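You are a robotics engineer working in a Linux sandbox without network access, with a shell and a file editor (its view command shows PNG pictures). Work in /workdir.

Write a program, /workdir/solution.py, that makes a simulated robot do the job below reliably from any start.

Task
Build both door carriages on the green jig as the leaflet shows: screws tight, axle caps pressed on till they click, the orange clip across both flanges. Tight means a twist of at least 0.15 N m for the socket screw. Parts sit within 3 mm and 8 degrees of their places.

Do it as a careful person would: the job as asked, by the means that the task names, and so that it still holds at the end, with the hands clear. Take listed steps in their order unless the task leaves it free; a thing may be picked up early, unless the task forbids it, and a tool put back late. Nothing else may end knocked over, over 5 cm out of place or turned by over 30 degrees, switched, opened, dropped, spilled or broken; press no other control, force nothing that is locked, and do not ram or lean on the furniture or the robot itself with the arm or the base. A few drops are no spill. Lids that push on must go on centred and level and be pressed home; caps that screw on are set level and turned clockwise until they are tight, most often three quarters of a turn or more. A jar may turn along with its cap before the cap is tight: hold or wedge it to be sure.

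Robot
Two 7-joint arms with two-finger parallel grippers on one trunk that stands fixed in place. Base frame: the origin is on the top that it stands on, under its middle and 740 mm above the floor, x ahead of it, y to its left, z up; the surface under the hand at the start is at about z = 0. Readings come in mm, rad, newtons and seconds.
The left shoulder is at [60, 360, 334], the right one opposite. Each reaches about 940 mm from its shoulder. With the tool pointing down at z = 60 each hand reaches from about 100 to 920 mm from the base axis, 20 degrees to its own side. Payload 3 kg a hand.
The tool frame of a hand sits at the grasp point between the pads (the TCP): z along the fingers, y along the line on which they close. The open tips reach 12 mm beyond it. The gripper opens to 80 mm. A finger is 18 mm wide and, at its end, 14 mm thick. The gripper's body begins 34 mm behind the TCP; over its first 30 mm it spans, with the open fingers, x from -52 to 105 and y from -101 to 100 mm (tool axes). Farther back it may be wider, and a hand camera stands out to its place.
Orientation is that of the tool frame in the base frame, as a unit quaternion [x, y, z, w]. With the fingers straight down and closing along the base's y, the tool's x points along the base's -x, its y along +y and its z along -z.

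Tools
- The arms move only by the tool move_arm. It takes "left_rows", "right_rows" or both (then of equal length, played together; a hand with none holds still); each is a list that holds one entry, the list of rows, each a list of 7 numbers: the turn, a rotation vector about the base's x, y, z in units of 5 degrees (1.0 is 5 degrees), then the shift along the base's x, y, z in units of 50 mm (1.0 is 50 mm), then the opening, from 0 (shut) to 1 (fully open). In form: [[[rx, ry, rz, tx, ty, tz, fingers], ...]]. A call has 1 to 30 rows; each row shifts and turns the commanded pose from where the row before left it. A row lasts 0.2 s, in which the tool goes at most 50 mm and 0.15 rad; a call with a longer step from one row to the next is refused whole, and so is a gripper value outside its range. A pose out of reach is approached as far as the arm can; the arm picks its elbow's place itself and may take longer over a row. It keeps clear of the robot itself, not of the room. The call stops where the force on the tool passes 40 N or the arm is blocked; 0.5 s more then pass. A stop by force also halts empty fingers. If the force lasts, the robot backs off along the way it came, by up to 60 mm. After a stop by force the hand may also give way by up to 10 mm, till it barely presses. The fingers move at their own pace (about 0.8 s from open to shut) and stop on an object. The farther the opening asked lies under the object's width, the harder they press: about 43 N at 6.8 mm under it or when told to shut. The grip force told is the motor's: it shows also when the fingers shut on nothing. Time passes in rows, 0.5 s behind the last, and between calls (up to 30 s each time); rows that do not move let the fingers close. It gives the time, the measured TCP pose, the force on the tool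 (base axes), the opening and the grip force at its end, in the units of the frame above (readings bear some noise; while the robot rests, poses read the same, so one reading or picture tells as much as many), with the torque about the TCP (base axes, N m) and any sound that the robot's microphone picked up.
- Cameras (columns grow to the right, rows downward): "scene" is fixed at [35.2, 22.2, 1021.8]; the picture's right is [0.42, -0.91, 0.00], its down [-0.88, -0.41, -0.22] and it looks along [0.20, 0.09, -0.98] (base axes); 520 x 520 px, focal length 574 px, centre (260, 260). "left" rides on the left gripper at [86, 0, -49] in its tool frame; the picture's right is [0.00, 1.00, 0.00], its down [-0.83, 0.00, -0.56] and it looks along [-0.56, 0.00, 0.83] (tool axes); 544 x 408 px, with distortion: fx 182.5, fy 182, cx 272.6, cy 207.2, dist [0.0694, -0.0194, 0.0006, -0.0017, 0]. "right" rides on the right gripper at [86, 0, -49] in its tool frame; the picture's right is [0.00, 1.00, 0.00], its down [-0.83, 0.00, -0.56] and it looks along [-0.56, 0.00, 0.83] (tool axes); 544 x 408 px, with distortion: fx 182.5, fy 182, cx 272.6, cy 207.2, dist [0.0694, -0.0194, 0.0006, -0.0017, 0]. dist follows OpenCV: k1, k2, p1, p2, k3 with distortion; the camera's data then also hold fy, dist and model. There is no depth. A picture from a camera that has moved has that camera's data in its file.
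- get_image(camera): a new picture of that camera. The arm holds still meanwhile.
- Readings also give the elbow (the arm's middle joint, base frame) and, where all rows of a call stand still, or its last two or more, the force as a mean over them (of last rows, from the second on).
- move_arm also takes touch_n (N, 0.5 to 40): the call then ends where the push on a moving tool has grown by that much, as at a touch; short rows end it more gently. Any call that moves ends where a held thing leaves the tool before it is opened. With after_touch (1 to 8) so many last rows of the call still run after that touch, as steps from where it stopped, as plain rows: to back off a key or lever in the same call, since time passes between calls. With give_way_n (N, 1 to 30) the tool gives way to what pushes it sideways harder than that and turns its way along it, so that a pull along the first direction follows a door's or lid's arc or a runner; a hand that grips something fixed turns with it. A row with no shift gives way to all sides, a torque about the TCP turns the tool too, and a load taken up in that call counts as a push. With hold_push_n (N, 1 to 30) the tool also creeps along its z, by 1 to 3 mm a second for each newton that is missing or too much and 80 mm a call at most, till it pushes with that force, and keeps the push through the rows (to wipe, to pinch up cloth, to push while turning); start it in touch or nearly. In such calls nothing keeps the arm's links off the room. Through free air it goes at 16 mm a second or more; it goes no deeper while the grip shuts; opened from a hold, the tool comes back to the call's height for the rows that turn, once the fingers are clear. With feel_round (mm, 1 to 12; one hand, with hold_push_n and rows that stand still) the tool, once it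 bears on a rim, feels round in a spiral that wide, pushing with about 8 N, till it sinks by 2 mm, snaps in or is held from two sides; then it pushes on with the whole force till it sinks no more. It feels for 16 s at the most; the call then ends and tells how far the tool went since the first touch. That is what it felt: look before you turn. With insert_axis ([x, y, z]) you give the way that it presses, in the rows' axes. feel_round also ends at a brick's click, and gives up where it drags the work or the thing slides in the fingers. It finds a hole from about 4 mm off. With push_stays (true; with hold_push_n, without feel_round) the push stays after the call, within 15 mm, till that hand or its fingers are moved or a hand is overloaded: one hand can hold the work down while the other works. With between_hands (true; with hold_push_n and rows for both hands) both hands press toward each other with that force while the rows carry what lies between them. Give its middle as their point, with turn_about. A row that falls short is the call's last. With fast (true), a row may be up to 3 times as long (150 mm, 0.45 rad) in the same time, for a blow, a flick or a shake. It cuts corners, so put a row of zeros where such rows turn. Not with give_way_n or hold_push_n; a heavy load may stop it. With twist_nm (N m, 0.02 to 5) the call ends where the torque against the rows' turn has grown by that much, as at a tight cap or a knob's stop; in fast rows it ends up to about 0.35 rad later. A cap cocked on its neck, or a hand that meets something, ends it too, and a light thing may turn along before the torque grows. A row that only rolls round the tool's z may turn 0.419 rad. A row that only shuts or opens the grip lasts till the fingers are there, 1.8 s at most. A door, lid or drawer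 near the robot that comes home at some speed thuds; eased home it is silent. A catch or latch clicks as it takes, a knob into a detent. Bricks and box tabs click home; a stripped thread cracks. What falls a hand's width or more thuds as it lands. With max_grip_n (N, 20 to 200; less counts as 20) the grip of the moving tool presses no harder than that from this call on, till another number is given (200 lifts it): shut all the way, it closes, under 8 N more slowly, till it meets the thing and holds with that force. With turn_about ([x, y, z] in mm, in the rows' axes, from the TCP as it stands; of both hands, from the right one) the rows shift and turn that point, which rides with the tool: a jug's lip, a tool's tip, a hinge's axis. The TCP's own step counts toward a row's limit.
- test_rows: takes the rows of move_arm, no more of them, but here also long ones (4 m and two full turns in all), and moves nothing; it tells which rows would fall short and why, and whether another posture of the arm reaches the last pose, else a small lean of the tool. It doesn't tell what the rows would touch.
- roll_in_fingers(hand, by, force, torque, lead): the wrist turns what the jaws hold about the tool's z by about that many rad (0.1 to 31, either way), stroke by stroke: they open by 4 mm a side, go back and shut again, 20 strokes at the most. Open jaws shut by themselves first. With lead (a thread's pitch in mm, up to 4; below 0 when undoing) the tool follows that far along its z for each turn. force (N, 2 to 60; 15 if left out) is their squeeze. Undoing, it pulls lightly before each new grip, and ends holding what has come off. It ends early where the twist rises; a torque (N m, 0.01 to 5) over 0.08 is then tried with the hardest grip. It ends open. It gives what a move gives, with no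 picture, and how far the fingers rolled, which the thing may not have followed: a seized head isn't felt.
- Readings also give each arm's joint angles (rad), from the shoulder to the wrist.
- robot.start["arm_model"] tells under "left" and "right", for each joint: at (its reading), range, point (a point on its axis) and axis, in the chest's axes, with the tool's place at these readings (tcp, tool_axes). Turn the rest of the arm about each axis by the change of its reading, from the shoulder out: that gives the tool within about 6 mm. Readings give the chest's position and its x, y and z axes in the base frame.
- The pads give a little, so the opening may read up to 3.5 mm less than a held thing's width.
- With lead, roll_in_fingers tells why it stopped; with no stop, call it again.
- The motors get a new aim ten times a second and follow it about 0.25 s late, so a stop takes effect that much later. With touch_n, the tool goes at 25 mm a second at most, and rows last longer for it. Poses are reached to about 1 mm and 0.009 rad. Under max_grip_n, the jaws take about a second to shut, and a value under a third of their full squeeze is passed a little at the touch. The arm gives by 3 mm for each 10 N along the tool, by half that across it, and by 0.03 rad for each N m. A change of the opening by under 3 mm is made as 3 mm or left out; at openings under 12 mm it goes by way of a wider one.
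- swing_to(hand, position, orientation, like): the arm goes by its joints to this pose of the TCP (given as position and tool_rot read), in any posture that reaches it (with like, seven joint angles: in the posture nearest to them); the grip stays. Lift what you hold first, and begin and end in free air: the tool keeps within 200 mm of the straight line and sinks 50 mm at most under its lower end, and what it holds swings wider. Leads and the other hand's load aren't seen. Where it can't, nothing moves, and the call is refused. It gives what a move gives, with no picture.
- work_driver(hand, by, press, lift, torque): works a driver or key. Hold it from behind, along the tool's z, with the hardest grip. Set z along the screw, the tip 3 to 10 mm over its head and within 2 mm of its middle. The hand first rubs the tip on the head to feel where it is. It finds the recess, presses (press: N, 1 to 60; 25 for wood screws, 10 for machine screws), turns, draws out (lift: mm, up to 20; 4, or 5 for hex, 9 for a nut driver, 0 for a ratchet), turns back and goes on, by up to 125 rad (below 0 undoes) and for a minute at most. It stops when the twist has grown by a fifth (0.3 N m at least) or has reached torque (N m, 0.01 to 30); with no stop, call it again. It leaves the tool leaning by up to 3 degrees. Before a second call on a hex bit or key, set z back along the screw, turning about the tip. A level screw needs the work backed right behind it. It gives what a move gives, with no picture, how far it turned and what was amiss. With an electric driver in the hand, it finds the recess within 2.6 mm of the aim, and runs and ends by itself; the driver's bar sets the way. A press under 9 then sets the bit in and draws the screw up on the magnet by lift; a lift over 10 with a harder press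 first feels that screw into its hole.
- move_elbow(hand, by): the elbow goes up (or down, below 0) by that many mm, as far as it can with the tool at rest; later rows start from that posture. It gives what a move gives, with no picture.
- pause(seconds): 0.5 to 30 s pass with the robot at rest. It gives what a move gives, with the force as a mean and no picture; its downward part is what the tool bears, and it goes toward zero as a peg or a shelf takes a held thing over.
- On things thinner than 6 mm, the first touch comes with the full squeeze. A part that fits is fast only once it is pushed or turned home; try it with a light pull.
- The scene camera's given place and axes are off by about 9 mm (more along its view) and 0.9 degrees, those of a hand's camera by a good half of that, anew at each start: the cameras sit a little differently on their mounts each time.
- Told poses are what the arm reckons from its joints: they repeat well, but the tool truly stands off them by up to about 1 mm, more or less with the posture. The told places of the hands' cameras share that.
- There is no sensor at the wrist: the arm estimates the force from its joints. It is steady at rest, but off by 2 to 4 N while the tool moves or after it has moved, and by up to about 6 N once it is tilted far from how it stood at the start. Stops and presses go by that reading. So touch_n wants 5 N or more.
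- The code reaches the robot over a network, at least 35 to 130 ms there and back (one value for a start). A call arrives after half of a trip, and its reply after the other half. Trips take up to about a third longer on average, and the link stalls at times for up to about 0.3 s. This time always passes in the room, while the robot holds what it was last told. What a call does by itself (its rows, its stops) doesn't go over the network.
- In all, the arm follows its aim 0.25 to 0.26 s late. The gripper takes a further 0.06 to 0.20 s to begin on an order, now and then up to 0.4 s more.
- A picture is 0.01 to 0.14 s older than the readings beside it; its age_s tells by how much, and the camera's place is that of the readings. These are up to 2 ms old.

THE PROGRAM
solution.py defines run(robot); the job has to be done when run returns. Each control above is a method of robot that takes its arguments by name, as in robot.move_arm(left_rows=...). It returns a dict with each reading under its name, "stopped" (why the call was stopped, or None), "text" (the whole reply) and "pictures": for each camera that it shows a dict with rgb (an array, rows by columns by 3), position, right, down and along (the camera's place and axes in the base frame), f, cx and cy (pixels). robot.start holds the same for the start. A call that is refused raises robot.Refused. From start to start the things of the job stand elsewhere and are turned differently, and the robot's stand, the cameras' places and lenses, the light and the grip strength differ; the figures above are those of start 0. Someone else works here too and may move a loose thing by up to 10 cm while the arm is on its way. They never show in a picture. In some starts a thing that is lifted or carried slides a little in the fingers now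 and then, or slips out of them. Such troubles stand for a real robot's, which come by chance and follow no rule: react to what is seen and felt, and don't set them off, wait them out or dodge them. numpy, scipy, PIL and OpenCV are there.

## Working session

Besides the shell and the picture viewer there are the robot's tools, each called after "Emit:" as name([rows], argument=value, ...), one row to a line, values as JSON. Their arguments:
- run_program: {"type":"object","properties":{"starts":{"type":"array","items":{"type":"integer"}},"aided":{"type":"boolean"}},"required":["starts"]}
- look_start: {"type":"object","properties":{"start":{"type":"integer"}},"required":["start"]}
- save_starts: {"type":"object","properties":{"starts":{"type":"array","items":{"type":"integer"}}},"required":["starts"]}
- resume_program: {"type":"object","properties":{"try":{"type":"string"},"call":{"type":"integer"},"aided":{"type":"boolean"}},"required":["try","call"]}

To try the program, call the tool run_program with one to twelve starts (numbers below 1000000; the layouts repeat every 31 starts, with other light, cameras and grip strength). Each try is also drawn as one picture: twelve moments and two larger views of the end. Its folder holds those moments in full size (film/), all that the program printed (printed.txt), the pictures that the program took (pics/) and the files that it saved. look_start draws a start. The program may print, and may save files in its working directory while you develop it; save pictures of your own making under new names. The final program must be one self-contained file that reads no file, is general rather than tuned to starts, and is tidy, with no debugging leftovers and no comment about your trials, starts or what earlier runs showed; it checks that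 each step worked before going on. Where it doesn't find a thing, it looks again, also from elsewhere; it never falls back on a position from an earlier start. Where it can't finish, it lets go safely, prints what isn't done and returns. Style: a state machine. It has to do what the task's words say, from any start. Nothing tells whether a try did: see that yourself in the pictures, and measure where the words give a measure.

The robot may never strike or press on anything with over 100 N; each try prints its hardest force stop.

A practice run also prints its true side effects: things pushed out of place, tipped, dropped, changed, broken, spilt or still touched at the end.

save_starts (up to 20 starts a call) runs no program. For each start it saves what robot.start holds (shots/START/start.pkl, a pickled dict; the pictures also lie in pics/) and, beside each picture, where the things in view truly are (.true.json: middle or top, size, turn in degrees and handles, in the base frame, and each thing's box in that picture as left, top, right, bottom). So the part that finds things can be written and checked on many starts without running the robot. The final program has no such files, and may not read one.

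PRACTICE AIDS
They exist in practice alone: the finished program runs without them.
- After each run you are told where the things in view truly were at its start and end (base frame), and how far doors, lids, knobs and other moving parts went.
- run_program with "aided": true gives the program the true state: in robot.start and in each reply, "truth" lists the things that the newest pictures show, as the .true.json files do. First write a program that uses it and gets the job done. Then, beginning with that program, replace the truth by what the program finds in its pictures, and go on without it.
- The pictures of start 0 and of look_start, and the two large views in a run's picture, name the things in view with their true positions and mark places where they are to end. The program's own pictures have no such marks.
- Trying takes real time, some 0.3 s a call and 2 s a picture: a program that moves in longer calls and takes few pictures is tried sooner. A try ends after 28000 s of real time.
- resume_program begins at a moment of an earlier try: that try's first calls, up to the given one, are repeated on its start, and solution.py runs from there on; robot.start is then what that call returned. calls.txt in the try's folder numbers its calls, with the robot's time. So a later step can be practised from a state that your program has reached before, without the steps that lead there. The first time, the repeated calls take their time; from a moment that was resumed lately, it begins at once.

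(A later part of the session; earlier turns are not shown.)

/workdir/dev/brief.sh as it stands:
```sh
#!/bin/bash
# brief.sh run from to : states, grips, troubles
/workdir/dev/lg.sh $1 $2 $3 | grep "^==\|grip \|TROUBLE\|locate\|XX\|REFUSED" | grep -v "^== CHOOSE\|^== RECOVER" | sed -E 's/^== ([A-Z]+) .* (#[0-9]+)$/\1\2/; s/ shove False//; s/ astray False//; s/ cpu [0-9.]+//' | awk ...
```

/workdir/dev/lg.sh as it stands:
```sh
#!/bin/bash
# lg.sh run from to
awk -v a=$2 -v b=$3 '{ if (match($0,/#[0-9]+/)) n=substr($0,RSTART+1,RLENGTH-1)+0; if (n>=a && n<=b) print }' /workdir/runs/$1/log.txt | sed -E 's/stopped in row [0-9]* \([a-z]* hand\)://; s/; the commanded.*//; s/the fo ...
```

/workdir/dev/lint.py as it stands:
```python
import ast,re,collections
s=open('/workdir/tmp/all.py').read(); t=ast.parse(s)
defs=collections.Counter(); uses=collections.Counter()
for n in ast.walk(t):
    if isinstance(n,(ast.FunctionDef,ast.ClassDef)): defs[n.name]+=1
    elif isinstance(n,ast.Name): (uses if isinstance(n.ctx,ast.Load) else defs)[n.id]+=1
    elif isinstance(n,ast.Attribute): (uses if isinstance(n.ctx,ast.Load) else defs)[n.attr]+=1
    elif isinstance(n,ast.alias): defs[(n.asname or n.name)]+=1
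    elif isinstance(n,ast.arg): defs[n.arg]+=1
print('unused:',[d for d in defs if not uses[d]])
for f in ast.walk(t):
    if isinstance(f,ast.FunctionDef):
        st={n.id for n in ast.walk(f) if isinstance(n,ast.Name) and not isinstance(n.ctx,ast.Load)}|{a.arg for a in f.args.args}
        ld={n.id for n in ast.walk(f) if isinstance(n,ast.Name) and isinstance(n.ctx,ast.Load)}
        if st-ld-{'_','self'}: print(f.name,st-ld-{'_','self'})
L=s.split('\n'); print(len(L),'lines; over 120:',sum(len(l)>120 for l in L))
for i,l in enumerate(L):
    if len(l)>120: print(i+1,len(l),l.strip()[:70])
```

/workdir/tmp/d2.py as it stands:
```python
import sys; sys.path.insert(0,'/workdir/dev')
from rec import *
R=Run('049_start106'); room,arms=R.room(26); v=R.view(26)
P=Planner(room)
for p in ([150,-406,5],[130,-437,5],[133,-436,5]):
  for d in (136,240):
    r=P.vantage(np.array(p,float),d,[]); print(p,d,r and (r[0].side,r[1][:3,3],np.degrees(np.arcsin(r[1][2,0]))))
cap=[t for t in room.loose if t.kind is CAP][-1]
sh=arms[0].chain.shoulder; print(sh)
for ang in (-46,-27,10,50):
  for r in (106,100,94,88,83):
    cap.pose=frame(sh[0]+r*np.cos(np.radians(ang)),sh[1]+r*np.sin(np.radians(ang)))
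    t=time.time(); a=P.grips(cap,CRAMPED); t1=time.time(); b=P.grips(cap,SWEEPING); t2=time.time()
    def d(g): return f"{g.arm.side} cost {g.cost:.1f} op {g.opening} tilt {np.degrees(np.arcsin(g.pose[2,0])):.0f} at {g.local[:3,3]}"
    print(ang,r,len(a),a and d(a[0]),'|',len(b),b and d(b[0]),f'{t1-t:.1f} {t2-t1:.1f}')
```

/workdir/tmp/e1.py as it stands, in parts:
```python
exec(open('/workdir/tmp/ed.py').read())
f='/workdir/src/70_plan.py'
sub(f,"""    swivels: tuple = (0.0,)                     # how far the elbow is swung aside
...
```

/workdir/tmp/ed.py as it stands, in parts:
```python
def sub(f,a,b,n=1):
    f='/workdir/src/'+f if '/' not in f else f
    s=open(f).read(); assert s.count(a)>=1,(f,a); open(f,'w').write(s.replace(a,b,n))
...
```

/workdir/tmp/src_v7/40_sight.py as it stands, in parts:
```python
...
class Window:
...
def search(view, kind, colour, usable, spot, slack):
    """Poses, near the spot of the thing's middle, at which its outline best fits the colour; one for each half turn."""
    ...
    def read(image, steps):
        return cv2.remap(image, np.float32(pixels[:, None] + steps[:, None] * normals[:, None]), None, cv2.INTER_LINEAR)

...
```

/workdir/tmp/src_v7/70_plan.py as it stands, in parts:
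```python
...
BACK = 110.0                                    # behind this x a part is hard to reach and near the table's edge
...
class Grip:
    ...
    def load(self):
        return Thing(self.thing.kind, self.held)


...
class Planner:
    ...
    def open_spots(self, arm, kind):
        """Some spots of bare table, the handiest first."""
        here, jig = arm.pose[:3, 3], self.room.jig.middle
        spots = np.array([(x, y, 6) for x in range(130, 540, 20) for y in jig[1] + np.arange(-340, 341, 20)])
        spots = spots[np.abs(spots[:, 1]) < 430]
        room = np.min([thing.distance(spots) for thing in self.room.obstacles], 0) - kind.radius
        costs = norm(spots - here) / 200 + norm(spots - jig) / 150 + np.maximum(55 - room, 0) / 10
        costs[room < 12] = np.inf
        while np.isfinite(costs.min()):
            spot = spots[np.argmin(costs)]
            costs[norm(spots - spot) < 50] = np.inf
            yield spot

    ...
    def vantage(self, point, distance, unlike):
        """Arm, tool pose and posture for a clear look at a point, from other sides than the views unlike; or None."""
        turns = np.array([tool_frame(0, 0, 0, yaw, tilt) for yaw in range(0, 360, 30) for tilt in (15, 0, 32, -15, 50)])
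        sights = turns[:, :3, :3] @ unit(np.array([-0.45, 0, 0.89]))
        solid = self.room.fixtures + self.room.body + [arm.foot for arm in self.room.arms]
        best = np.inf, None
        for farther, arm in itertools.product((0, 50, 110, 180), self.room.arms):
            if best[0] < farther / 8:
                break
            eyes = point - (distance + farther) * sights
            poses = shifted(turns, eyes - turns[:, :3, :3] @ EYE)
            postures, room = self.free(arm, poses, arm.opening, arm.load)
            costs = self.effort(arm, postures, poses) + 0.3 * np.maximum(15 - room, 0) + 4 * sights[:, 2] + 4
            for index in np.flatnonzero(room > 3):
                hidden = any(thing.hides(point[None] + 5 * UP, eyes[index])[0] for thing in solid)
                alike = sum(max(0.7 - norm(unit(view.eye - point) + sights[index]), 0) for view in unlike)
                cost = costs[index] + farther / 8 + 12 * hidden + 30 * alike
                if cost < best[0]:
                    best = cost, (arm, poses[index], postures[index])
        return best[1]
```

```bash
cd /workdir; dev/lg.sh 051_start137 405 418; dev/lg.sh 051_start137 440 456; echo ----; dev/lg.sh 051_start169 608 626; echo ---; dev/brief.sh 051_start135 40 420 | cut -c1-200; grep -B2 "not where" runs/051_start135/log.txt | cut -c1-220
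```

```text
 #405 623.2 l n=28  at [218.8,-235.2,41.3] F[0.2,0.6,0.6] op 25.2  
 #406 624.0 l n=1  at [214,-236.4,28.8] F[0.2,0.4,0.5] op 25.2  
 #407 625.9 l n=7 {'touch_n': 6} at [212,-238.9,17.1] F[-0.9,0.2,2.9] op 25.2  
 #408 626.8 l n=1  at [212,-238.8,17] F[-0.5,0.1,1.4] op 39.2  
 #409 628.2 l n=4  at [222.8,-233,55] F[0,-0.8,0.2] op 39.2  
== CHOOSE screw in the right bracket #409
 grip screw [210,-240,5.4] right direct=True yaw 120 tilt 41 shove False astray False at [24.2,0,16.7] w 13 op 28.0 cost 6.0 cpu 0.5
== APPROACH screw in the right bracket #409
 #410 634.9 l n=28  at [394.4,578.2,259.4] F[1.3,-0.1,-1.5] op 39.2  
 #411 635.6 l n=1  at [371.9,596.4,262.5] F[0.4,0,-0.6] op 39.2  
 #412 637.6 swing l n=0  at [347.3,612,264.4] F[0.9,0.4,0.1] op 39.2  
 #413 639.2 l n=5  at [244,655.1,270.6] F[0.5,0.9,0] op 39.2  
 #414 test right hand would fall short: row 1,2 (row 1: the arm would meet the robot's body; short by 360.0 mm and 2.286 rad; another posture of the arm reaches the last pose)
 #415 645.5 r n=27  at [212.1,-218.2,74.7] F[0.4,1.1,0.4] op 27.7  [" the arm was blocked (arm near the robot's body)
 !! TROUBLE  the arm was blocked (arm near the robot's body)
== RECOVER screw in the right bracket #415
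 #416 647.0 r n=5  at [204.9,-202.4,121.7] F[1.6,0.6,-0.4] op 27.7  
== CHOOSE screw in the right bracket #416
== INSPECT screw in the right bracket #416
 #417 648.6 r n=5  at [211,-180.6,56.5] F[0.2,0.8,-0.2] op 79.9  
 #418 look r [73]
 #440 690.5 l n=1  at [169.3,-219.6,25.1] F[-0.3,0.6,0.8] op 25.6  
 #441 692.4 l n=6 {'touch_n': 6} at [169.7,-219.7,13.3] F[-0.2,0.8,1.6] op 25.6  
 #442 693.3 l n=1  at [169,-220,13.1] F[0.3,1.2,-0.1] op 39.6  
 #443 694.5 l n=4  at [168.7,-219.3,45.1] F[0.3,-0.5,-0.6] op 39.6  
 #444 695.2 l n=2  at [168.7,-219.3,44.9] F[0.2,-0.5,-0.6] op 39.6  
 #445 696.0 l n=2  at [168.7,-219.3,44.9] F[0.3,-0.4,-0.5] op 39.6  
 #446 696.7 l n=2  at [168.7,-219.3,44.9] F[0.3,-0.5,-0.5] op 39.6  
 #447 697.4 l n=2  at [168.7,-219.3,44.9] F[0.3,-0.4,-0.6] op 39.6  
 #448 698.2 l n=2  at [168.7,-219.3,44.9] F[0.2,-0.5,-0.6] op 39.6  
 !! TROUBLE the left hand could not draw back
== RECOVER screw in the right bracket #448
 #449 698.9 l n=5  at [168.7,-219.3,44.9] F[0.2,-0.5,-0.5] op 39.6  
 #450 699.7 l n=5  at [168.7,-219.3,44.9] F[0.1,-0.4,-0.5] op 39.6  
 #451 700.4 l n=5  at [168.7,-219.3,44.9] F[0.2,-0.5,-0.5] op 39.6  
== CHOOSE screw in the right bracket #451
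 grip screw [170,-220,5.4] right direct=True yaw 120 tilt 49 shove False astray False at [24.6,0,16.3] w 13 op 28.0 cost 8.6 cpu 0.4
== APPROACH screw in the right bracket #451
 #452 707.6 l n=27  at [431.9,542.1,251.2] F[1.3,-1.1,-1.1] op 39.6  
 #453 710.5 swing l n=0  at [411.8,563.3,254.5] F[0.4,-0.3,-0.5] op 39.6  
 #454 712.7 l n=8  at [243.8,655.3,269.9] F[1.2,0.9,-0.7] op 39.6  
 #455 test right hand would fall short: row 1,2 (row 1: the arm would meet the robot's body; short by 391.0 mm and 2.356 rad; another posture of the arm reaches the last pose)
 #456 718.7 r n=27  at [153.2,-189.6,66.9] F[0.9,1.2,0.1] op 27.7  
----
 #608 790.9 swing l n=0  at [266.7,637.7,253.4] F[-0.9,-0.5,0.2] op 46.2  
 #609 791.9 l n=2  at [244.5,656.2,270.3] F[-0.4,0.2,0.5] op 46.2  
 #610 test right hand would fall short: row 1,2 (row 1: the arm would meet the robot's body; short by 835.0 mm and 2.025 rad; another posture of the arm reaches the last pose)
 #611 798.3 r n=28  at [604.3,40.6,415.3] F[0.6,-0.3,0.2] op 48.8  
 #612 801.9 r n=15  at [268.6,313.5,70.4] F[0.1,1.1,1.5] op 48.8  
 #613 802.8 r n=2  at [268.7,313.1,99.9] F[0.4,1.7,-0.4] op 48.8  
 REFUSED swing_to was refused: it found no way there; nothing moved
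 !! TROUBLE swing_to was refused: it found no way there; nothing moved
== RECOVER wheel on the right axle of the right bracket #613
== CHOOSE wheel on the right axle of the right bracket #613
 grip wheel [270,319.4,5.8] right direct=True yaw -100 tilt 11 shove False astray False at [-0.7,-0.4,15.4] w 34 op 49.0 cost 5.7 cpu 0.2
== APPROACH wheel on the right axle of the right bracket #613
 #614 test right hand would fall short: row 1,2 (row 1: the arm would meet the other arm; short by 9.0 mm and 0.925 rad; another posture of the arm reaches the last pose)
 #615 809.2 r n=24  at [410.2,241.4,134.5] F[0.4,1.1,-0.5] op 48.8  
 #616 810.9 swing r n=0  at [402.4,240.7,130.5] F[-2,0.4,0] op 48.8  
 #617 815.1 r n=18  at [269.5,314.2,69.5] F[-0.4,0.8,0.9] op 48.8  
 #618 816.1 r n=2  at [269.1,314,99.8] F[1,0.3,1.4] op 48.8  
 REFUSED swing_to was refused: it found no way there; nothing moved
 !! TROUBLE swing_to was refused: it found no way there; nothing moved
== RECOVER wheel on the right axle of the right bracket #618
== CHOOSE wheel on the right axle of the right bracket #618
 grip wheel [270,319.4,5.8] right direct=True yaw -100 tilt 11 shove False astray False at [-0.7,-0.4,15.4] w 34 op 49.0 cost 17.2 cpu 1.0
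== APPROACH wheel on the right axle of the right bracket #618
 #619 test every row is in reach
 #620 819.5 r n=7  at [268.5,314.4,69.4] F[0.5,1,-0.1] op 48.8  
 #621 820.5 r n=2  at [269,314.7,99.7] F[0.7,0.5,0.3] op 48.8  
 REFUSED swing_to was refused: it found no way there; nothing moved
 !! TROUBLE swing_to was refused: it found no way there; nothing moved
== RECOVER wheel on the right axle of the right bracket #621
== CHOOSE wheel on the right axle of the right bracket #621
 grip wheel [270,319.4,5.8] right direct=True yaw 80 tilt -11 shove False astray False at [-0.7,-0.4,15.4] w 34 op 49.0 cost 17.6 cpu 0.9
== APPROACH wheel on the right axle of the right bracket #621
 #622 test every row is in reach
 #623 828.4 r n=28  at [318.8,226.7,88.9] F[0.1,1.3,0.5] op 48.8  
 #624 830.0 r n=5  at [268.9,313.5,69.3] F[1.5,-0.2,0.6] op 48.8  
 #625 test every row is in reach
 #626 look r [94]
 refit wheel ['ON_TOP'] moved [0,0,0] turn [0,0,0] sup 0.58 out 0.79 fill 0.83 -> [270.6,320.1,5.8] 0 TRUE d=[-0.6,-0.1,0.2] yaw=-165.0 tilt=0
== CHOOSE wheel on the right axle of the right bracket #626
 grip wheel [270.6,320.1,5.8] right direct=True yaw 45 tilt -11 shove False astray False at [-0.5,-0.5,15.4] w 34 op 49.0 cost 7.0 cpu 0.3
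== APPROACH wheel on the right axle of the right bracket #626
---
 grip screw [404.8,-377.9,5.4] right direct=False yaw -40 tilt -0 at [13,0,14.2] w 27 op 44.0 cost 17.9
APPROACH#53 
 !! TROUBLE the screw is not where it was
INSPECT#61 
 locate screw [404.7,-377.2,5.4] tilt 81 out 0.75 sup 0.68 shown 0.83 TRUE d=[0.3,-0.8,-0.4] yaw=-23.0 tilt=79
 grip cap [119.2,-261.5,5.1] right direct=False yaw 45 tilt 56 at [-4,8.7,19] w 16 op 42.0 cost 22.5
APPROACH#100 PICK#106 STAGE#111 
 grip screw [404.7,-377.2,5.4] right direct=False yaw 141 tilt -0 at [13,0,14.2] w 27 op 44.0 cost 16.1
APPROACH#118 
 grip bracket [422.6,190.3,13] right direct=True yaw 32 tilt 0 at [0,-31.5,20.5] w 4 op 19.0 cost 2.0
APPROACH#122 PICK#127 CARRY#132 FIT#135 CHECK#145 
 grip bracket [172.3,67.8,13] right direct=True yaw 74 tilt 11 at [-0.8,-31.5,20.5] w 4 op 19.0 cost 3.2
APPROACH#146 PICK#151 CARRY#158 FIT#161 CHECK#171 
 grip block [442.8,-165,11] right direct=True yaw 97 tilt 11 at [0,0.8,16] w 22 op 37.0 cost 4.7
APPROACH#172 PICK#176 CARRY#181 FIT#184 CHECK#194 
 grip block [216.7,-485.5,11] right direct=False yaw -27 tilt 34 at [0,-2.2,16.8] w 22 op 37.0 cost 7.7
APPROACH#195 PICK#199 STAGE#206 
 grip block [170,-40.4,11] right direct=True yaw 30 tilt 11 at [0,13.2,16] w 22 op 37.0 cost 7.6
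APPROACH#213 PICK#217 CARRY#222 FIT#227 CHECK#237 
 grip screw [467.2,508.1,5.4] left direct=True yaw -13 tilt 41 at [24.2,0,16.7] w 13 op 28.0 cost 4.2
APPROACH#238 
 !! TROUBLE the screw is not where it was
 grip screw [370.5,-330.6,5.4] right direct=False yaw -17 tilt -0 at [21.6,0,14.2] w 13 op 28.0 cost 2.3
APPROACH#246 PICK#251 STAGE#258 
 grip screw [430,59.6,5.4] right direct=True yaw 150 tilt 45 at [24.4,0,16.5] w 13 op 28.0 cost 5.4
APPROACH#267 PICK#271 CARRY#276 FIT#281 CHECK#286 TIGHTEN#287 
 grip screw [392.9,-376.8,5.4] right direct=False yaw 159 tilt 0 at [21.6,0,14.2] w 13 op 39.0 cost 11.4
APPROACH#393 
 !! TROUBLE the screw is not where it was
INSPECT#398 
 locate screw [404.6,-377.3,5.4] tilt 81 out 0.78 sup 0.70 shown 0.67 TRUE d=[0.4,-0.7,-0.4] yaw=-23.0 tilt=79
 grip screw [404.6,-377.3,5.4] right direct=False yaw -165 tilt -0 at [18.8,-8.6,14.2] w 13 op 48.0 cost 12.7
APPROACH#405 PICK#409 STAGE#414 
 grip screw [370,-340.4,5.4] right direct=True yaw 150 tilt 41 at [24.2,0,16.7] w 13 op 28.0 cost 6.0
APPROACH#420 
      #60 look r [20]
    refit screw ['ON_TOP'] moved [-0.4, 0.3, -0.0] turn [0.0, -0.0, 1.6] sup 0.69 out 0.40 fill 0.99 -> [404.3, -377.5, 5.4] -146.5 TRUE d=[0.7, -0.5, -0.4] yaw=-23.0 tilt=79
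  !! TROUBLE the screw is not where it was
--
      #245 look l [55]
    refit screw ['ON_TOP'] moved [0.4, -0.2, -0.0] turn [0.0, -0.0, -5.5] sup 0.10 out 0.00 fill 0.00 -> [467.6, 507.9, 5.4] -18.9 TRUE d=[-96.6, -837.9, -0.4] yaw=-72.0 tilt=79
  !! TROUBLE the screw is not where it was
--
      #397 look r [66]
    refit screw ['ON_TOP'] moved [-0.6, 1.3, -0.0] turn [-0.0, -0.0, -3.2] sup 0.35 out 0.39 fill 0.56 -> [392.3, -375.4, 5.4] -45.7 TRUE d=[12.7, -2.6, -0.4] yaw=-23.0 tilt=79
  !! TROUBLE the screw is not where it was
```

```bash
cd /workdir; dev/brief.sh 051_start106 50 200 | cut -c1-200 | head -30; cat > tmp/d4.py <<'EOF'
import sys,re; sys.path.insert(0,'/workdir/dev')
from rec import *
import os
for d in sorted(glob.glob('/workdir/runs/0[45][891]_start*')):
    if not os.path.exists(d+'/rec.pkl'): continue
    rec=pickle.load(open(d+'/rec.pkl','rb'))['rec']; log=open(d+'/log.txt').read().split('\n')
    byn={int(m.group(1)):l for l in log if (m:=re.match(r'\s+#(\d+) ',l))}
    for r in rec:
        if r['state']=='FIT' and r['place'].startswith('cap'):
            n=r['n']; L=[byn.get(k,'') for k in range(n+1,n+10)]
            k=[i for i,l in enumerate(L) if 'feel_round' in l]
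            if not k: continue
            l=L[k[0]]; z=float(re.search(r'at \[[^,]*, [^,]*, ([^\]]*)\]',l).group(1))
            stop=any('limit' in x for x in L[k[0]+1:k[0]+4]); T=r['told']; J=r['jig']
            print(os.path.basename(d),n,r['side'],'across %.2f'%abs(T[:3,1]@J[:3,1]),'tilt %.0f'%np.degrees(np.arcsin(T[2,0])),'z',z,'STOP' if stop else '')
EOF
python tmp/d4.py > tmp/o.txt; grep STOP tmp/o.txt; echo; awk '{print $5,$7,int($9)}' tmp/o.txt | sort | uniq -c | sort -k2,2n -k3,3n | head -70
```

```text
 grip cap [133.7,-436.4,5.1] right direct=False yaw -75 tilt 56 at [18.2,1.5,19] w 16 op 60.0 cost 26.9
APPROACH#51 PICK#58 
 !! TROUBLE the fingers met something on their way to the cap
INSPECT#61 
 locate cap [133,-435.7,4.9] tilt 0 out 0.83 sup 0.72 shown 1.00 TRUE d=[1,-0.3,1.1] yaw=-58.0 tilt=0
 grip screw [223.5,-293.8,5.4] left direct=False yaw 54 tilt 34 at [22.3,-9.3,16.8] w 13 op 48.0 cost 27.3
APPROACH#79 PICK#85 STAGE#91 
 grip cap [133,-435.7,5.1] right direct=False yaw -28 tilt 56 at [1.5,18.2,19] w 16 op 60.0 cost 27.7
APPROACH#102 
 grip cap [133.9,-436.4,5.1] right direct=False yaw -30 tilt 56 at [-6.1,-17.2,19] w 16 op 60.0 cost 25.3
APPROACH#109 PICK#113 STAGE#118 
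 grip bracket [155.8,93.3,13] right direct=True yaw -11 tilt 0 at [0,-31.5,20.5] w 4 op 19.0 cost 0.9
APPROACH#128 PICK#132 CARRY#137 FIT#140 CHECK#147 
 grip bracket [458.7,8.8,13] right direct=True yaw -164 tilt 11 at [-0.8,-31.5,20.5] w 4 op 19.0 cost 2.8
APPROACH#148 PICK#152 CARRY#157 FIT#162 CHECK#169 
 grip block [445,-172.8,11] right direct=True yaw -98 tilt 11 at [0,0.8,16] w 22 op 37.0 cost 3.1
APPROACH#170 PICK#174 CARRY#180 FIT#184 CHECK#189 
 grip block [451.8,-267.1,11] right direct=True yaw 174 tilt 11 at [0,0.8,16] w 22 op 37.0 cost 4.6
APPROACH#190 PICK#195 
048_start93 618 left across 1.00 tilt 10 z 49.5 STOP
051_start128 639 left across 1.00 tilt -0 z 48.3 STOP
051_start200 736 left across 1.00 tilt 0 z 48.3 STOP

      1 0.87 0 50
      1 0.96 -0 52
      1 0.97 -0 50
      3 0.97 0 50
      1 0.97 10 49
      1 0.97 10 51
      2 1.00 -11 49
      3 1.00 -11 50
      3 1.00 -11 52
      8 1.00 -11 51
      1 1.00 -1 49
      1 1.00 -1 51
      3 1.00 -1 50
      2 1.00 -0 49
      2 1.00 0 48
      4 1.00 -0 51
      5 1.00 -0 48
      6 1.00 0 49
      9 1.00 0 51
     32 1.00 0 50
     39 1.00 -0 50
      1 1.00 1 49
      2 1.00 1 51
      3 1.00 1 50
      1 1.00 10 51
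      2 1.00 10 49
      4 1.00 11 49
      6 1.00 11 50
      6 1.00 11 52
      9 1.00 11 51
```

```bash
cd /workdir; cat > tmp/e2.py <<'EOF'
exec(open('/workdir/tmp/ed.py').read())
f='70_plan.py'
sub(f,"""        costs[room < 12] = np.inf
""","""        costs += np.maximum(2 * BACK - spots[:, 0], 0) / 60
        costs[room < 12] = np.inf
""")
sub(f,"np.flatnonzero(room > 3):","np.flatnonzero((room > 3) & (poses[:, 2, 3] > 42)):")
EOF
python tmp/e2.py; python tmp/d2.py | head -6; cat src/*.py > tmp/all.py; python dev/lint.py; dev/build.sh final; cp -r src tmp/src_v8; tail -15 solution.py; grep -n "truth\|open(\|pickle" solution.py
```

```text
[150, -406, 5] 136 ('right', array([ 195.5, -484.8,   78.6]), np.float64(49.999999999999986))
[150, -406, 5] 240 ('right', array([ 247.2, -462.1,  128.3]), np.float64(49.999999999999986))
[130, -437, 5] 136 ('right', array([ 208.8, -482.5,   78.6]), np.float64(49.999999999999986))
[130, -437, 5] 240 ('right', array([ 227.2, -493.1,  128.3]), np.float64(49.999999999999986))
[133, -436, 5] 136 ('right', array([ 211.8, -481.5,   78.6]), np.float64(49.999999999999986))
[133, -436, 5] 240 ('right', array([ 230.2, -492.1,  128.3]), np.float64(49.999999999999986))
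unused: ['run', '__init__', 'survey', 'choose', 'inspect', 'approach', 'pick', 'press', 'check', 'tighten', 'review', 'finish', '_']
edges {'eye'}
2495 lines; over 120: 0
2494 solution.py
        for _ in range(3):
            with suppress(*MISHAPS):
                if self.recover() is State.STAGE:
                    self.stage()
                break
        for arm in sorted(self.arms, key=lambda arm: arm is not self.arm):
            with suppress(*MISHAPS):
                arm.park()
        return State.END


def run(robot):
    job, state = Job(robot), State.SURVEY
    while state is not State.END:
        state = job.step(state)
```

Emit:
run_program(starts=[21,22,23,24,25,26,27,28,29,30], aided=false)

```text
start 21: the program ran to its end; ended at 982 s after 694 calls; force stops 0; side effects: none; picture: runs/052_start21/film.png
truly, at the start (base frame, mm): roller bracket middle [496.0, 305.0, 13.0], turned 84.0 degrees; anti-jump block middle [187.0, -456.0, 11.0], turned -87.0 degrees; door wheel middle [395.0, 192.0, 6.0], turned -144.0 degrees; door wheel middle [124.0, 217.0, 6.0], turned 86.0 degrees; roller bracket middle [458.0, 37.0, 13.0], turned 157.0 degrees; anti-jump block middle [308.0, -625.0, 11.0], turned 75.0 degrees; door wheel middle [322.0, 113.0, 6.0], turned 39.0 degrees; pair clip middle [474.0, -293.0, 9.0], turned -176.0 degrees; socket screw middle [422.0, -193.0, 5.0], turned 36.0 degrees; axle cap middle [319.0, -320.0, 6.0], turned -147.0 degrees; axle cap middle [251.0, -413.0, 6.0], turned -11.0 degrees; socket screw middle [253.0, -524.0, 5.0], turned -98.0 degrees; axle cap middle [208.0, -133.0, 6.0], turned -20.0 degrees; axle cap middle [176.0, -294.0, 6.0], turned -178.0 degrees; hex key middle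 [524.0, -508.0, 54.0], turned -61.0 degrees; screw holder middle [500.0, -464.0, 16.0], turned -61.0 degrees
truly, at the end (base frame, mm): roller bracket middle [317.0, -45.0, 31.0], turned -90.0 degrees; anti-jump block middle [323.0, -195.0, 33.0], turned -90.0 degrees; door wheel middle [332.0, -82.0, 30.0], turned -158.0 degrees; door wheel middle [332.0, -232.0, 30.0], turned 58.0 degrees; roller bracket middle [316.0, -195.0, 31.0], turned -90.0 degrees; anti-jump block middle [324.0, -45.0, 33.0], turned -90.0 degrees; door wheel middle [332.0, -8.0, 30.0], turned 84.0 degrees; door wheel middle [331.0, -158.0, 30.0], turned 154.0 degrees; pair clip middle [285.0, -120.0, 42.0], turned -91.0 degrees; socket screw middle [310.0, -195.0, 31.0], turned -4.0 degrees; axle cap middle [332.0, -82.0, 43.0], turned 4.0 degrees; axle cap middle [332.0, -158.0, 43.0], turned -161.0 degrees; socket screw middle [310.0, -45.0, 31.0], turned -2.0 degrees; axle cap middle [332.0, -8.0, 43.0], turned 55.0 degrees; axle cap middle [332.0, -232.0, 43.0], turned -89.0 degrees; hex key middle [524.0, -508.0, 54.0], turned -61.0 degrees
Both carriages are built.

start 22: the program ran to its end; ended at 1072 s after 740 calls; force stops 0; side effects: none; picture: runs/052_start22/film.png
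truly, at the start (base frame, mm): roller bracket middle [157.0, 26.0, 13.0], turned -95.0 degrees; anti-jump block middle [428.0, -205.0, 11.0], turned -179.0 degrees; door wheel middle [411.0, 383.0, 6.0], turned -28.0 degrees; door wheel middle [281.0, 225.0, 6.0], turned 114.0 degrees; roller bracket middle [308.0, 116.0, 13.0], turned 17.0 degrees; anti-jump block middle [206.0, -216.0, 11.0], turned -33.0 degrees; door wheel middle [280.0, 294.0, 6.0], turned -39.0 degrees; pair clip middle [330.0, -599.0, 9.0], turned -54.0 degrees; socket screw middle [248.0, -526.0, 6.0], turned -85.0 degrees; axle cap middle [266.0, -364.0, 6.0], turned 119.0 degrees; axle cap middle [372.0, -335.0, 6.0], turned -68.0 degrees; socket screw middle [300.0, -262.0, 24.0], turned -42.0 degrees; axle cap middle [426.0, -357.0, 6.0], turned 38.0 degrees; axle cap middle [213.0, -332.0, 6.0], turned -154.0 degrees; leaflet middle [603.0, -61.0, 133.0], turned -79.0 degrees; hex key middle [421.0, -545.0, 54.0], turned -93.0 degrees
truly, at the end (base frame, mm): roller bracket middle [316.0, -195.0, 31.0], turned -91.0 degrees; anti-jump block middle [323.0, -44.0, 33.0], turned -90.0 degrees; door wheel middle [332.0, -82.0, 30.0], turned 128.0 degrees; anti-jump block middle [324.0, -195.0, 33.0], turned -90.0 degrees; door wheel middle [332.0, -158.0, 30.0], turned -160.0 degrees; door wheel middle [332.0, -233.0, 30.0], turned -167.0 degrees; pair clip middle [285.0, -119.0, 42.0], turned 91.0 degrees; socket screw middle [310.0, -195.0, 31.0], turned -42.0 degrees; axle cap middle [332.0, -158.0, 43.0], turned -166.0 degrees; axle cap middle [332.0, -82.0, 43.0], turned 82.0 degrees; axle cap middle [332.0, -232.0, 43.0], turned -49.0 degrees; hex key middle [421.0, -545.0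, 54.0], turned -93.0 degrees; screw holder middle [423.0, -495.0, 16.0], turned -93.0 degrees
Both carriages are built.

start 23: the program ran to its end; ended at 1079 s after 749 calls; force stops 1, the hardest at 40 N; side effects: none; picture: runs/052_start23/film.png
truly, at the start (base frame, mm): roller bracket middle [277.0, 154.0, 13.0], turned -49.0 degrees; anti-jump block middle [542.0, -312.0, 11.0], turned 163.0 degrees; door wheel middle [99.0, -54.0, 6.0], turned 78.0 degrees; door wheel middle [400.0, 95.0, 6.0], turned -103.0 degrees; roller bracket middle [376.0, 284.0, 13.0], turned -173.0 degrees; anti-jump block middle [439.0, -210.0, 11.0], turned 0.0 degrees; door wheel middle [136.0, 173.0, 6.0], turned 77.0 degrees; door wheel middle [225.0, 264.0, 6.0], turned -129.0 degrees; socket screw middle [334.0, -378.0, 6.0], turned 146.0 degrees; axle cap middle [420.0, -310.0, 6.0], turned 79.0 degrees; axle cap middle [548.0, -384.0, 6.0], turned -77.0 degrees; socket screw middle [250.0, -231.0, 5.0], turned 63.0 degrees; axle cap middle [181.0, -368.0, 6.0], turned -74.0 degrees; axle cap middle [319.0, -473.0, 6.0], turned 163.0 degrees; leaflet middle [611.0, -36.0, 133.0], turned -93.0 degrees; hex key middle [394.0, -569.0, 54.0], turned -85.0 degrees
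truly, at the end (base frame, mm): roller bracket middle [316.0, -45.0, 31.0], turned -90.0 degrees; anti-jump block middle [323.0, -45.0, 33.0], turned -90.0 degrees; door wheel middle [333.0, -232.0, 30.0], turned 34.0 degrees; door wheel middle [332.0, -8.0, 30.0], turned -57.0 degrees; roller bracket middle [316.0, -195.0, 31.0], turned -89.0 degrees; anti-jump block middle [323.0, -194.0, 33.0], turned -90.0 degrees; door wheel middle [331.0, -82.0, 30.0], turned 76.0 degrees; door wheel middle [331.0, -158.0, 30.0], turned -143.0 degrees; pair clip middle [285.0, -120.0, 42.0], turned -90.0 degrees; axle cap middle [332.0, -8.0, 43.0], turned 49.0 degrees; axle cap middle [332.0, -82.0, 43.0], turned -32.0 degrees; socket screw middle [310.0, -195.0, 31.0], turned -7.0 degrees; axle cap middle [332.0, -231.0, 43.0], turned 1.0 degrees; axle cap middle [332.0, -157.0, 43.0], turned -92.0 degrees; hex key middle [394.0, -569.0, 54.0], turned -85.0 degrees; screw holder middle [390.0, -519.0, 16.0], turned -85.0 degrees
Both carriages are built.

start 24: the program ran to its end; ended at 1182 s after 854 calls; force stops 0; side effects: none; picture: runs/052_start24/film.png
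truly, at the start (base frame, mm): roller bracket middle [459.0, 338.0, 13.0], turned 96.0 degrees; anti-jump block middle [420.0, 200.0, 11.0], turned -14.0 degrees; door wheel middle [244.0, 371.0, 6.0], turned -93.0 degrees; door wheel middle [318.0, 394.0, 6.0], turned -139.0 degrees; anti-jump block middle [283.0, -64.0, 11.0], turned -128.0 degrees; door wheel middle [442.0, 488.0, 6.0], turned -133.0 degrees; door wheel middle [344.0, 669.0, 6.0], turned -172.0 degrees; pair clip middle [121.0, 92.0, 9.0], turned -120.0 degrees; socket screw middle [398.0, -65.0, 5.0], turned -98.0 degrees; axle cap middle [464.0, 76.0, 6.0], turned 34.0 degrees; axle cap middle [472.0, -166.0, 6.0], turned -66.0 degrees; leaflet middle [633.0, 188.0, 133.0], turned -87.0 degrees; hex key middle [408.0, -198.0, 54.0], turned -91.0 degrees; screw holder middle [408.0, -148.0, 16.0], turned -91.0 degrees; leaflet middle [931.0, 180.0, 133.0], turned 90.0 degrees
truly, at the end (base frame, mm): roller bracket middle [316.0, 105.0, 31.0], turned -90.0 degrees; anti-jump block middle [323.0, 105.0, 33.0], turned -90.0 degrees; door wheel middle [331.0, 68.0, 30.0], turned 177.0 degrees; door wheel middle [332.0, 142.0, 30.0], turned 132.0 degrees; roller bracket middle [317.0, 255.0, 31.0], turned -90.0 degrees; anti-jump block middle [324.0, 255.0, 33.0], turned -90.0 degrees; door wheel middle [333.0, 218.0, 30.0], turned 166.0 degrees; door wheel middle [332.0, 292.0, 30.0], turned 49.0 degrees; pair clip middle [285.0, 179.0, 42.0], turned -91.0 degrees; axle cap middle [332.0, 68.0, 43.0], turned -74.0 degrees
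Both carriages are built.

start 25: the program ran to its end; ended at 1084 s after 779 calls; force stops 0; side effects: none; picture: runs/052_start25/film.png
truly, at the start (base frame, mm): roller bracket middle [302.0, 390.0, 13.0], turned -102.0 degrees; anti-jump block middle [290.0, -387.0, 11.0], turned -99.0 degrees; door wheel middle [175.0, 95.0, 6.0], turned -176.0 degrees; door wheel middle [488.0, 109.0, 6.0], turned 18.0 degrees; roller bracket middle [503.0, 255.0, 13.0], turned -5.0 degrees; door wheel middle [266.0, 169.0, 6.0], turned -106.0 degrees; door wheel middle [254.0, 85.0, 6.0], turned -43.0 degrees; pair clip middle [574.0, -352.0, 9.0], turned 0.0 degrees; socket screw middle [452.0, -288.0, 5.0], turned -59.0 degrees; axle cap middle [433.0, -248.0, 6.0], turned -68.0 degrees; axle cap middle [195.0, -421.0, 6.0], turned -18.0 degrees; socket screw middle [431.0, -340.0, 6.0], turned -116.0 degrees; axle cap middle [392.0, -349.0, 6.0], turned 115.0 degrees; axle cap middle [258.0, -436.0, 6.0], turned 46.0 degrees; leaflet middle [640.0, -76.0, 133.0], turned -92.0 degrees; hex key middle [398.0, -523.0, 54.0], turned -87.0 degrees
truly, at the end (base frame, mm): roller bracket middle [316.0, -195.0, 31.0], turned -90.0 degrees; anti-jump block middle [324.0, -195.0, 33.0], turned -90.0 degrees; door wheel middle [332.0, -232.0, 30.0], turned -78.0 degrees; door wheel middle [332.0, -83.0, 30.0], turned -11.0 degrees; roller bracket middle [317.0, -45.0, 31.0], turned -90.0 degrees; anti-jump block middle [324.0, -46.0, 33.0], turned -90.0 degrees; door wheel middle [332.0, -158.0, 30.0], turned 44.0 degrees; door wheel middle [333.0, -8.0, 30.0], turned 69.0 degrees; pair clip middle [285.0, -120.0, 42.0], turned 90.0 degrees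; socket screw middle [310.0, -195.0, 31.0], turned -29.0 degrees; axle cap middle [332.0, -9.0, 43.0], turned -82.0 degrees; axle cap middle [332.0, -232.0, 43.0], turned 101.0 degrees; socket screw middle [310.0, -45.0, 31.0], turned -14.0 degrees; axle cap middle [332.0, -83.0, 43.0], turned 173.0 degrees; axle cap middle [332.0, -158.0, 43.0], turned 154.0 degrees; hex key middle [398.0, -523.0, 54.0], turned -87.0 degrees
Both carriages are built.

start 26: the program ran to its end; ended at 1439 s after 1994 calls; force stops 1, the hardest at 40 N; side effects: none; picture: runs/052_start26/film.png
truly, at the start (base frame, mm): roller bracket middle [410.0, 195.0, 13.0], turned -165.0 degrees; anti-jump block middle [419.0, -59.0, 11.0], turned -120.0 degrees; door wheel middle [472.0, 419.0, 6.0], turned -108.0 degrees; roller bracket middle [317.0, 384.0, 13.0], turned 54.0 degrees; anti-jump block middle [339.0, -214.0, 11.0], turned -10.0 degrees; door wheel middle [468.0, 333.0, 6.0], turned -37.0 degrees; door wheel middle [344.0, 568.0, 6.0], turned -104.0 degrees; pair clip middle [81.0, 11.0, 9.0], turned 74.0 degrees; socket screw middle [293.0, -58.0, 24.0], turned -86.0 degrees; axle cap middle [131.0, 10.0, 6.0], turned 134.0 degrees; axle cap middle [270.0, -172.0, 6.0], turned -26.0 degrees; axle cap middle [173.0, -311.0, 6.0], turned 84.0 degrees; axle cap middle [143.0, -67.0, 6.0], turned 92.0 degrees; leaflet middle [592.0, 6.0, 133.0], turned -91.0 degrees; leaflet middle [881.0, 30.0, 133.0], turned 90.0 degrees
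truly, at the end (base frame, mm): roller bracket middle [266.0, 105.0, 31.0], turned -90.0 degrees; anti-jump block middle [274.0, -45.0, 33.0], turned -89.0 degrees; door wheel middle [282.0, 142.0, 30.0], turned 84.0 degrees; door wheel middle [282.0, -82.0, 30.0], turned -168.0 degrees; roller bracket middle [267.0, -45.0, 31.0], turned -90.0 degrees; anti-jump block middle [274.0, 105.0, 33.0], turned -90.0 degrees; door wheel middle [283.0, -8.0, 30.0], turned -98.0 degrees; door wheel middle [282.0, 69.0, 30.0], turned 135.0 degrees; pair clip middle [81.0, 11.0, 9.0], turned 74.0 degrees; socket screw middle [260.0, 105.0, 31.0], turned -31.0 degrees; axle cap middle [282.0, 143.0, 43.0], turned -165.0 degrees; axle cap middle [282.0, 69.0, 43.0], turned 123.0 degrees; socket screw middle [260.0, -45.0, 31.0], turned -35.0 degrees; axle cap middle [173.0, -311.0, 6.0], turned 84.0 degrees; axle cap middle [282.0, -8.0, 43.0], turned 2.0 degrees; hex key middle [275.0, -436.0, 54.0], turned -79.0 degrees
Not done: cap on the right axle of the right bracket, clip (no way to take a cap).

start 27: the program ran to its end; ended at 1175 s after 822 calls; force stops 0; side effects: none; picture: runs/052_start27/film.png
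truly, at the start (base frame, mm): roller bracket middle [197.0, -30.0, 13.0], turned 74.0 degrees; anti-jump block middle [230.0, -176.0, 11.0], turned -38.0 degrees; door wheel middle [564.0, 460.0, 6.0], turned 172.0 degrees; door wheel middle [364.0, 387.0, 6.0], turned -32.0 degrees; roller bracket middle [379.0, 229.0, 13.0], turned -68.0 degrees; anti-jump block middle [468.0, -55.0, 11.0], turned 157.0 degrees; door wheel middle [276.0, 222.0, 6.0], turned 107.0 degrees; door wheel middle [218.0, 398.0, 6.0], turned 180.0 degrees; pair clip middle [514.0, -367.0, 9.0], turned -100.0 degrees; socket screw middle [292.0, -334.0, 5.0], turned 105.0 degrees; axle cap middle [232.0, -318.0, 6.0], turned -63.0 degrees; socket screw middle [400.0, -66.0, 5.0], turned 35.0 degrees; axle cap middle [171.0, -386.0, 6.0], turned -23.0 degrees; leaflet middle [623.0, 119.0, 133.0], turned -89.0 degrees; hex key middle [409.0, -375.0, 54.0], turned -92.0 degrees; screw holder middle [410.0, -325.0, 16.0], turned -92.0 degrees
truly, at the end (base frame, mm): roller bracket middle [317.0, -95.0, 31.0], turned -90.0 degrees; door wheel middle [332.0, -58.0, 30.0], turned 111.0 degrees; anti-jump block middle [324.0, -95.0, 33.0], turned -90.0 degrees; door wheel middle [333.0, -132.0, 30.0], turned -165.0 degrees; pair clip middle [286.0, -20.0, 42.0], turned -90.0 degrees; socket screw middle [310.0, -95.0, 31.0], turned -29.0 degrees; axle cap middle [332.0, -132.0, 43.0], turned -165.0 degrees; axle cap middle [332.0, -58.0, 43.0], turned 129.0 degrees; hex key middle [409.0, -375.0, 54.0], turned -92.0 degrees; screw holder middle [410.0, -325.0, 16.0], turned -92.0 degrees
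Both carriages are built.

start 28: the program ran to its end; ended at 1004 s after 720 calls; force stops 1, the hardest at 40 N; side effects: none; picture: runs/052_start28/film.png
truly, at the start (base frame, mm): roller bracket middle [151.0, 196.0, 13.0], turned 69.0 degrees; anti-jump block middle [165.0, -149.0, 11.0], turned -38.0 degrees; door wheel middle [147.0, 65.0, 6.0], turned 142.0 degrees; door wheel middle [432.0, 375.0, 6.0], turned 42.0 degrees; roller bracket middle [488.0, 238.0, 13.0], turned 47.0 degrees; anti-jump block middle [243.0, -393.0, 11.0], turned -161.0 degrees; door wheel middle [253.0, 397.0, 6.0], turned -16.0 degrees; door wheel middle [443.0, 104.0, 6.0], turned -28.0 degrees; pair clip middle [469.0, -116.0, 9.0], turned 87.0 degrees; socket screw middle [311.0, -367.0, 5.0], turned -74.0 degrees; axle cap middle [108.0, -156.0, 6.0], turned 42.0 degrees; axle cap middle [454.0, -215.0, 6.0], turned 48.0 degrees; axle cap middle [384.0, -235.0, 6.0], turned 153.0 degrees; axle cap middle [220.0, -216.0, 6.0], turned 94.0 degrees; leaflet middle [634.0, -86.0, 133.0], turned -86.0 degrees; hex key middle [477.0, -505.0, 54.0], turned -65.0 degrees
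truly, at the end (base frame, mm): roller bracket middle [317.0, -145.0, 31.0], turned -90.0 degrees; anti-jump block middle [323.0, 5.0, 33.0], turned -90.0 degrees; door wheel middle [333.0, -31.0, 30.0], turned 155.0 degrees; door wheel middle [332.0, -107.0, 30.0], turned 116.0 degrees; roller bracket middle [317.0, 5.0, 31.0], turned -90.0 degrees; anti-jump block middle [324.0, -144.0, 33.0], turned -90.0 degrees; door wheel middle [333.0, -182.0, 30.0], turned -76.0 degrees; door wheel middle [332.0, 42.0, 30.0], turned -148.0 degrees; pair clip middle [285.0, -70.0, 42.0], turned 89.0 degrees; socket screw middle [310.0, 5.0, 31.0], turned 4.0 degrees; axle cap middle [332.0, -181.0, 43.0], turned 72.0 degrees; axle cap middle [332.0, -107.0, 43.0], turned 48.0 degrees; socket screw middle [310.0, -145.0, 31.0], turned 2.0 degrees; axle cap middle [332.0, -32.0, 43.0], turned -104.0 degrees; axle cap middle [332.0, 42.0, 43.0], turned 108.0 degrees; hex key middle [477.0, -505.0, 54.0], turned -65.0 degrees
Both carriages are built.

start 29: the program ran to its end; ended at 1013 s after 735 calls; force stops 0; side effects: none; picture: runs/052_start29/film.png
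truly, at the start (base frame, mm): roller bracket middle [111.0, 95.0, 13.0], turned -122.0 degrees; anti-jump block middle [396.0, -140.0, 11.0], turned 102.0 degrees; door wheel middle [444.0, 227.0, 6.0], turned 19.0 degrees; roller bracket middle [368.0, 416.0, 13.0], turned 56.0 degrees; anti-jump block middle [536.0, -284.0, 11.0], turned -155.0 degrees; door wheel middle [430.0, 67.0, 6.0], turned 48.0 degrees; door wheel middle [480.0, 550.0, 6.0], turned 8.0 degrees; pair clip middle [205.0, -79.0, 9.0], turned 61.0 degrees; socket screw middle [424.0, -88.0, 5.0], turned -97.0 degrees; axle cap middle [259.0, -162.0, 6.0], turned -164.0 degrees; axle cap middle [288.0, -361.0, 6.0], turned -97.0 degrees; socket screw middle [502.0, -202.0, 5.0], turned -149.0 degrees; axle cap middle [442.0, -7.0, 6.0], turned -55.0 degrees; axle cap middle [452.0, -74.0, 6.0], turned 33.0 degrees; leaflet middle [628.0, 152.0, 133.0], turned -85.0 degrees; hex key middle [403.0, -377.0, 54.0], turned -84.0 degrees
truly, at the end (base frame, mm): roller bracket middle [316.0, 5.0, 31.0], turned -90.0 degrees; anti-jump block middle [323.0, 155.0, 33.0], turned -90.0 degrees; door wheel middle [332.0, 118.0, 30.0], turned 49.0 degrees; door wheel middle [332.0, -33.0, 30.0], turned 168.0 degrees; roller bracket middle [316.0, 155.0, 31.0], turned -90.0 degrees; anti-jump block middle [323.0, 5.0, 33.0], turned -90.0 degrees; door wheel middle [332.0, 192.0, 30.0], turned 171.0 degrees; door wheel middle [332.0, 42.0, 30.0], turned -113.0 degrees; pair clip middle [285.0, 80.0, 42.0], turned 90.0 degrees; socket screw middle [310.0, 5.0, 31.0], turned -148.0 degrees; axle cap middle [332.0, 42.0, 43.0], turned -134.0 degrees; axle cap middle [332.0, -32.0, 43.0], turned -78.0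 degrees; socket screw middle [310.0, 155.0, 31.0], turned -19.0 degrees; axle cap middle [332.0, 118.0, 43.0], turned -11.0 degrees; axle cap middle [332.0, 192.0, 43.0], turned 33.0 degrees; hex key middle [403.0, -377.0, 54.0], turned -84.0 degrees
Both carriages are built.

start 30: the program ran to its end; ended at 845 s after 660 calls; force stops 0; side effects: none; picture: runs/052_start30/film.png
truly, at the start (base frame, mm): roller bracket middle [151.0, 130.0, 13.0], turned 165.0 degrees; anti-jump block middle [428.0, 68.0, 11.0], turned -35.0 degrees; door wheel middle [452.0, 432.0, 6.0], turned -85.0 degrees; door wheel middle [422.0, 252.0, 6.0], turned 87.0 degrees; roller bracket middle [295.0, 361.0, 13.0], turned 29.0 degrees; anti-jump block middle [153.0, -64.0, 11.0], turned -130.0 degrees; door wheel middle [353.0, 523.0, 6.0], turned 99.0 degrees; door wheel middle [222.0, 577.0, 6.0], turned 2.0 degrees; pair clip middle [345.0, -140.0, 9.0], turned -163.0 degrees; socket screw middle [458.0, -221.0, 5.0], turned -31.0 degrees; axle cap middle [408.0, 130.0, 6.0], turned -94.0 degrees; axle cap middle [455.0, -88.0, 6.0], turned -137.0 degrees; socket screw middle [479.0, -349.0, 5.0], turned -86.0 degrees; axle cap middle [220.0, -33.0, 6.0], turned 89.0 degrees; axle cap middle [246.0, -100.0, 6.0], turned 47.0 degrees; leaflet middle [645.0, 119.0, 133.0], turned -89.0 degrees
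truly, at the end (base frame, mm): roller bracket middle [316.0, 155.0, 31.0], turned -90.0 degrees; anti-jump block middle [323.0, 6.0, 33.0], turned -90.0 degrees; door wheel middle [331.0, 118.0, 30.0], turned -130.0 degrees; door wheel middle [331.0, 193.0, 30.0], turned 116.0 degrees; roller bracket middle [316.0, 5.0, 31.0], turned -90.0 degrees; anti-jump block middle [323.0, 155.0, 33.0], turned -90.0 degrees; door wheel middle [332.0, 42.0, 30.0], turned 40.0 degrees; door wheel middle [332.0, -31.0, 30.0], turned -13.0 degrees; pair clip middle [284.0, 80.0, 42.0], turned -90.0 degrees; socket screw middle [310.0, 5.0, 31.0], turned -4.0 degrees; axle cap middle [332.0, 118.0, 43.0], turned -19.0 degrees; axle cap middle [332.0, -32.0, 43.0], turned -137.0 degrees; socket screw middle [310.0, 155.0, 31.0], turned -36.0 degrees; axle cap middle [332.0, 42.0, 43.0], turned 179.0 degrees; axle cap middle [332.0, 192.0, 43.0], turned 121.0 degrees; hex key middle [361.0, -329.0, 54.0], turned -111.0 degrees
Both carriages are built.
```

View /workdir/runs/052_start26/film.png

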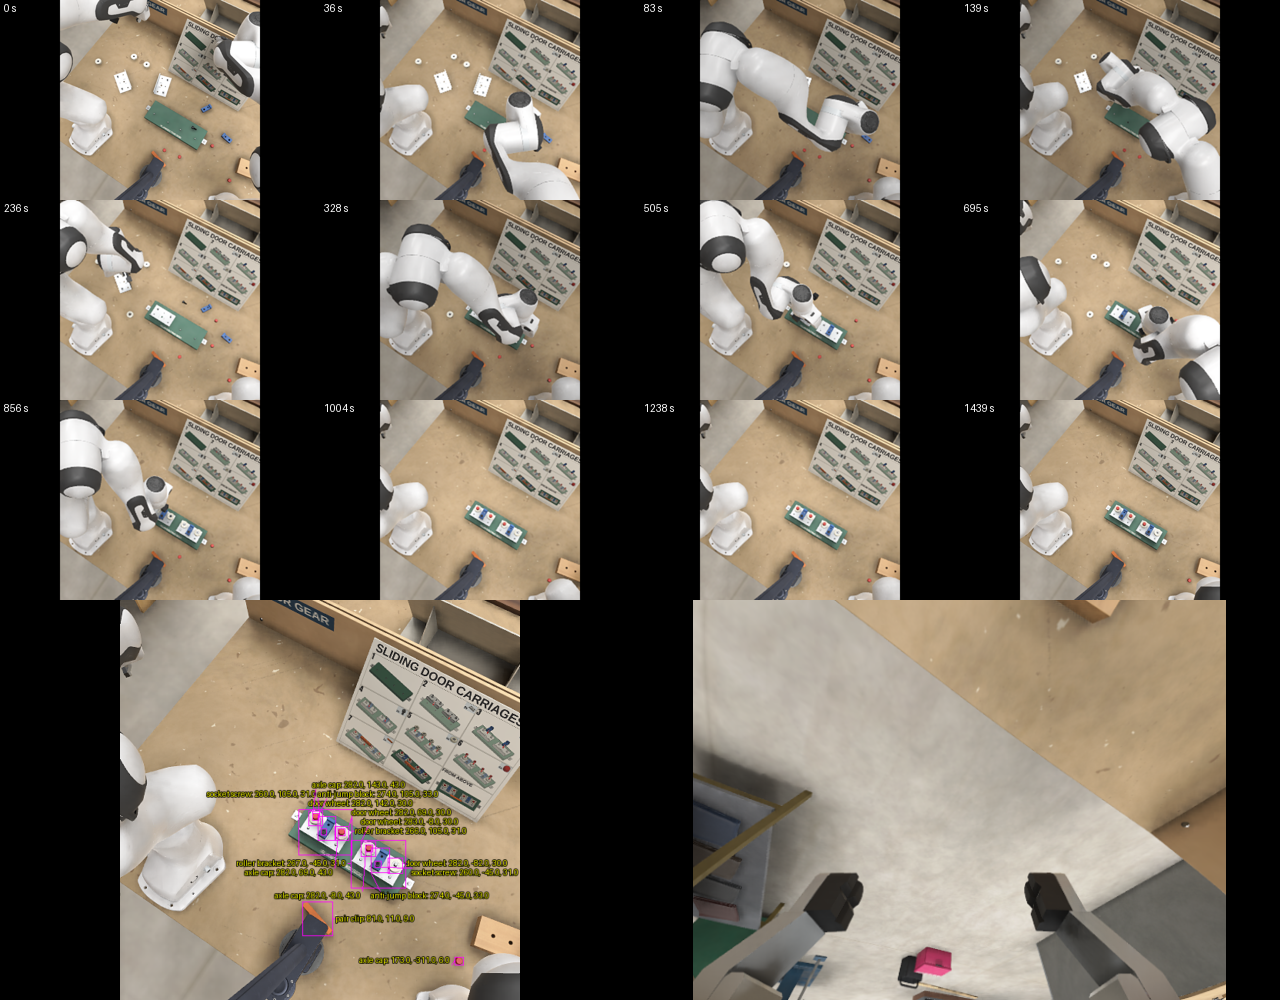

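```bash
cd /workdir; ls runs/052_start26 runs/052_start26/film; ls runs/052_start26/pics | tail -6; wc -l runs/052_start26/calls.txt; awk '{print $3,$4}' runs/052_start26/calls.txt | head -3; sed -n '1,5p' runs/052_start26/calls.txt | cut -c1-200; cp solution.py tmp/final_v8.py
```

```text
runs/052_start26:
calls.txt
film
film.png
pics
printed.txt
solution.py

runs/052_start26/film:
00_0s.png
01_36s.png
02_83s.png
03_139s.png
04_236s.png
05_328s.png
06_505s.png
07_695s.png
08_856s.png
09_1004s.png
10_1238s.png
11_1439s.png
938_right.json
938_right.png
940_right.json
940_right.png
942_right.json
942_right.png
1994 runs/052_start26/calls.txt
s move_arm
s move_arm
s move_arm
1 1.4 s move_arm
2 2.6 s move_arm
3 5.5 s move_arm
4 9.7 s move_arm
5 11.4 s swing_to
```

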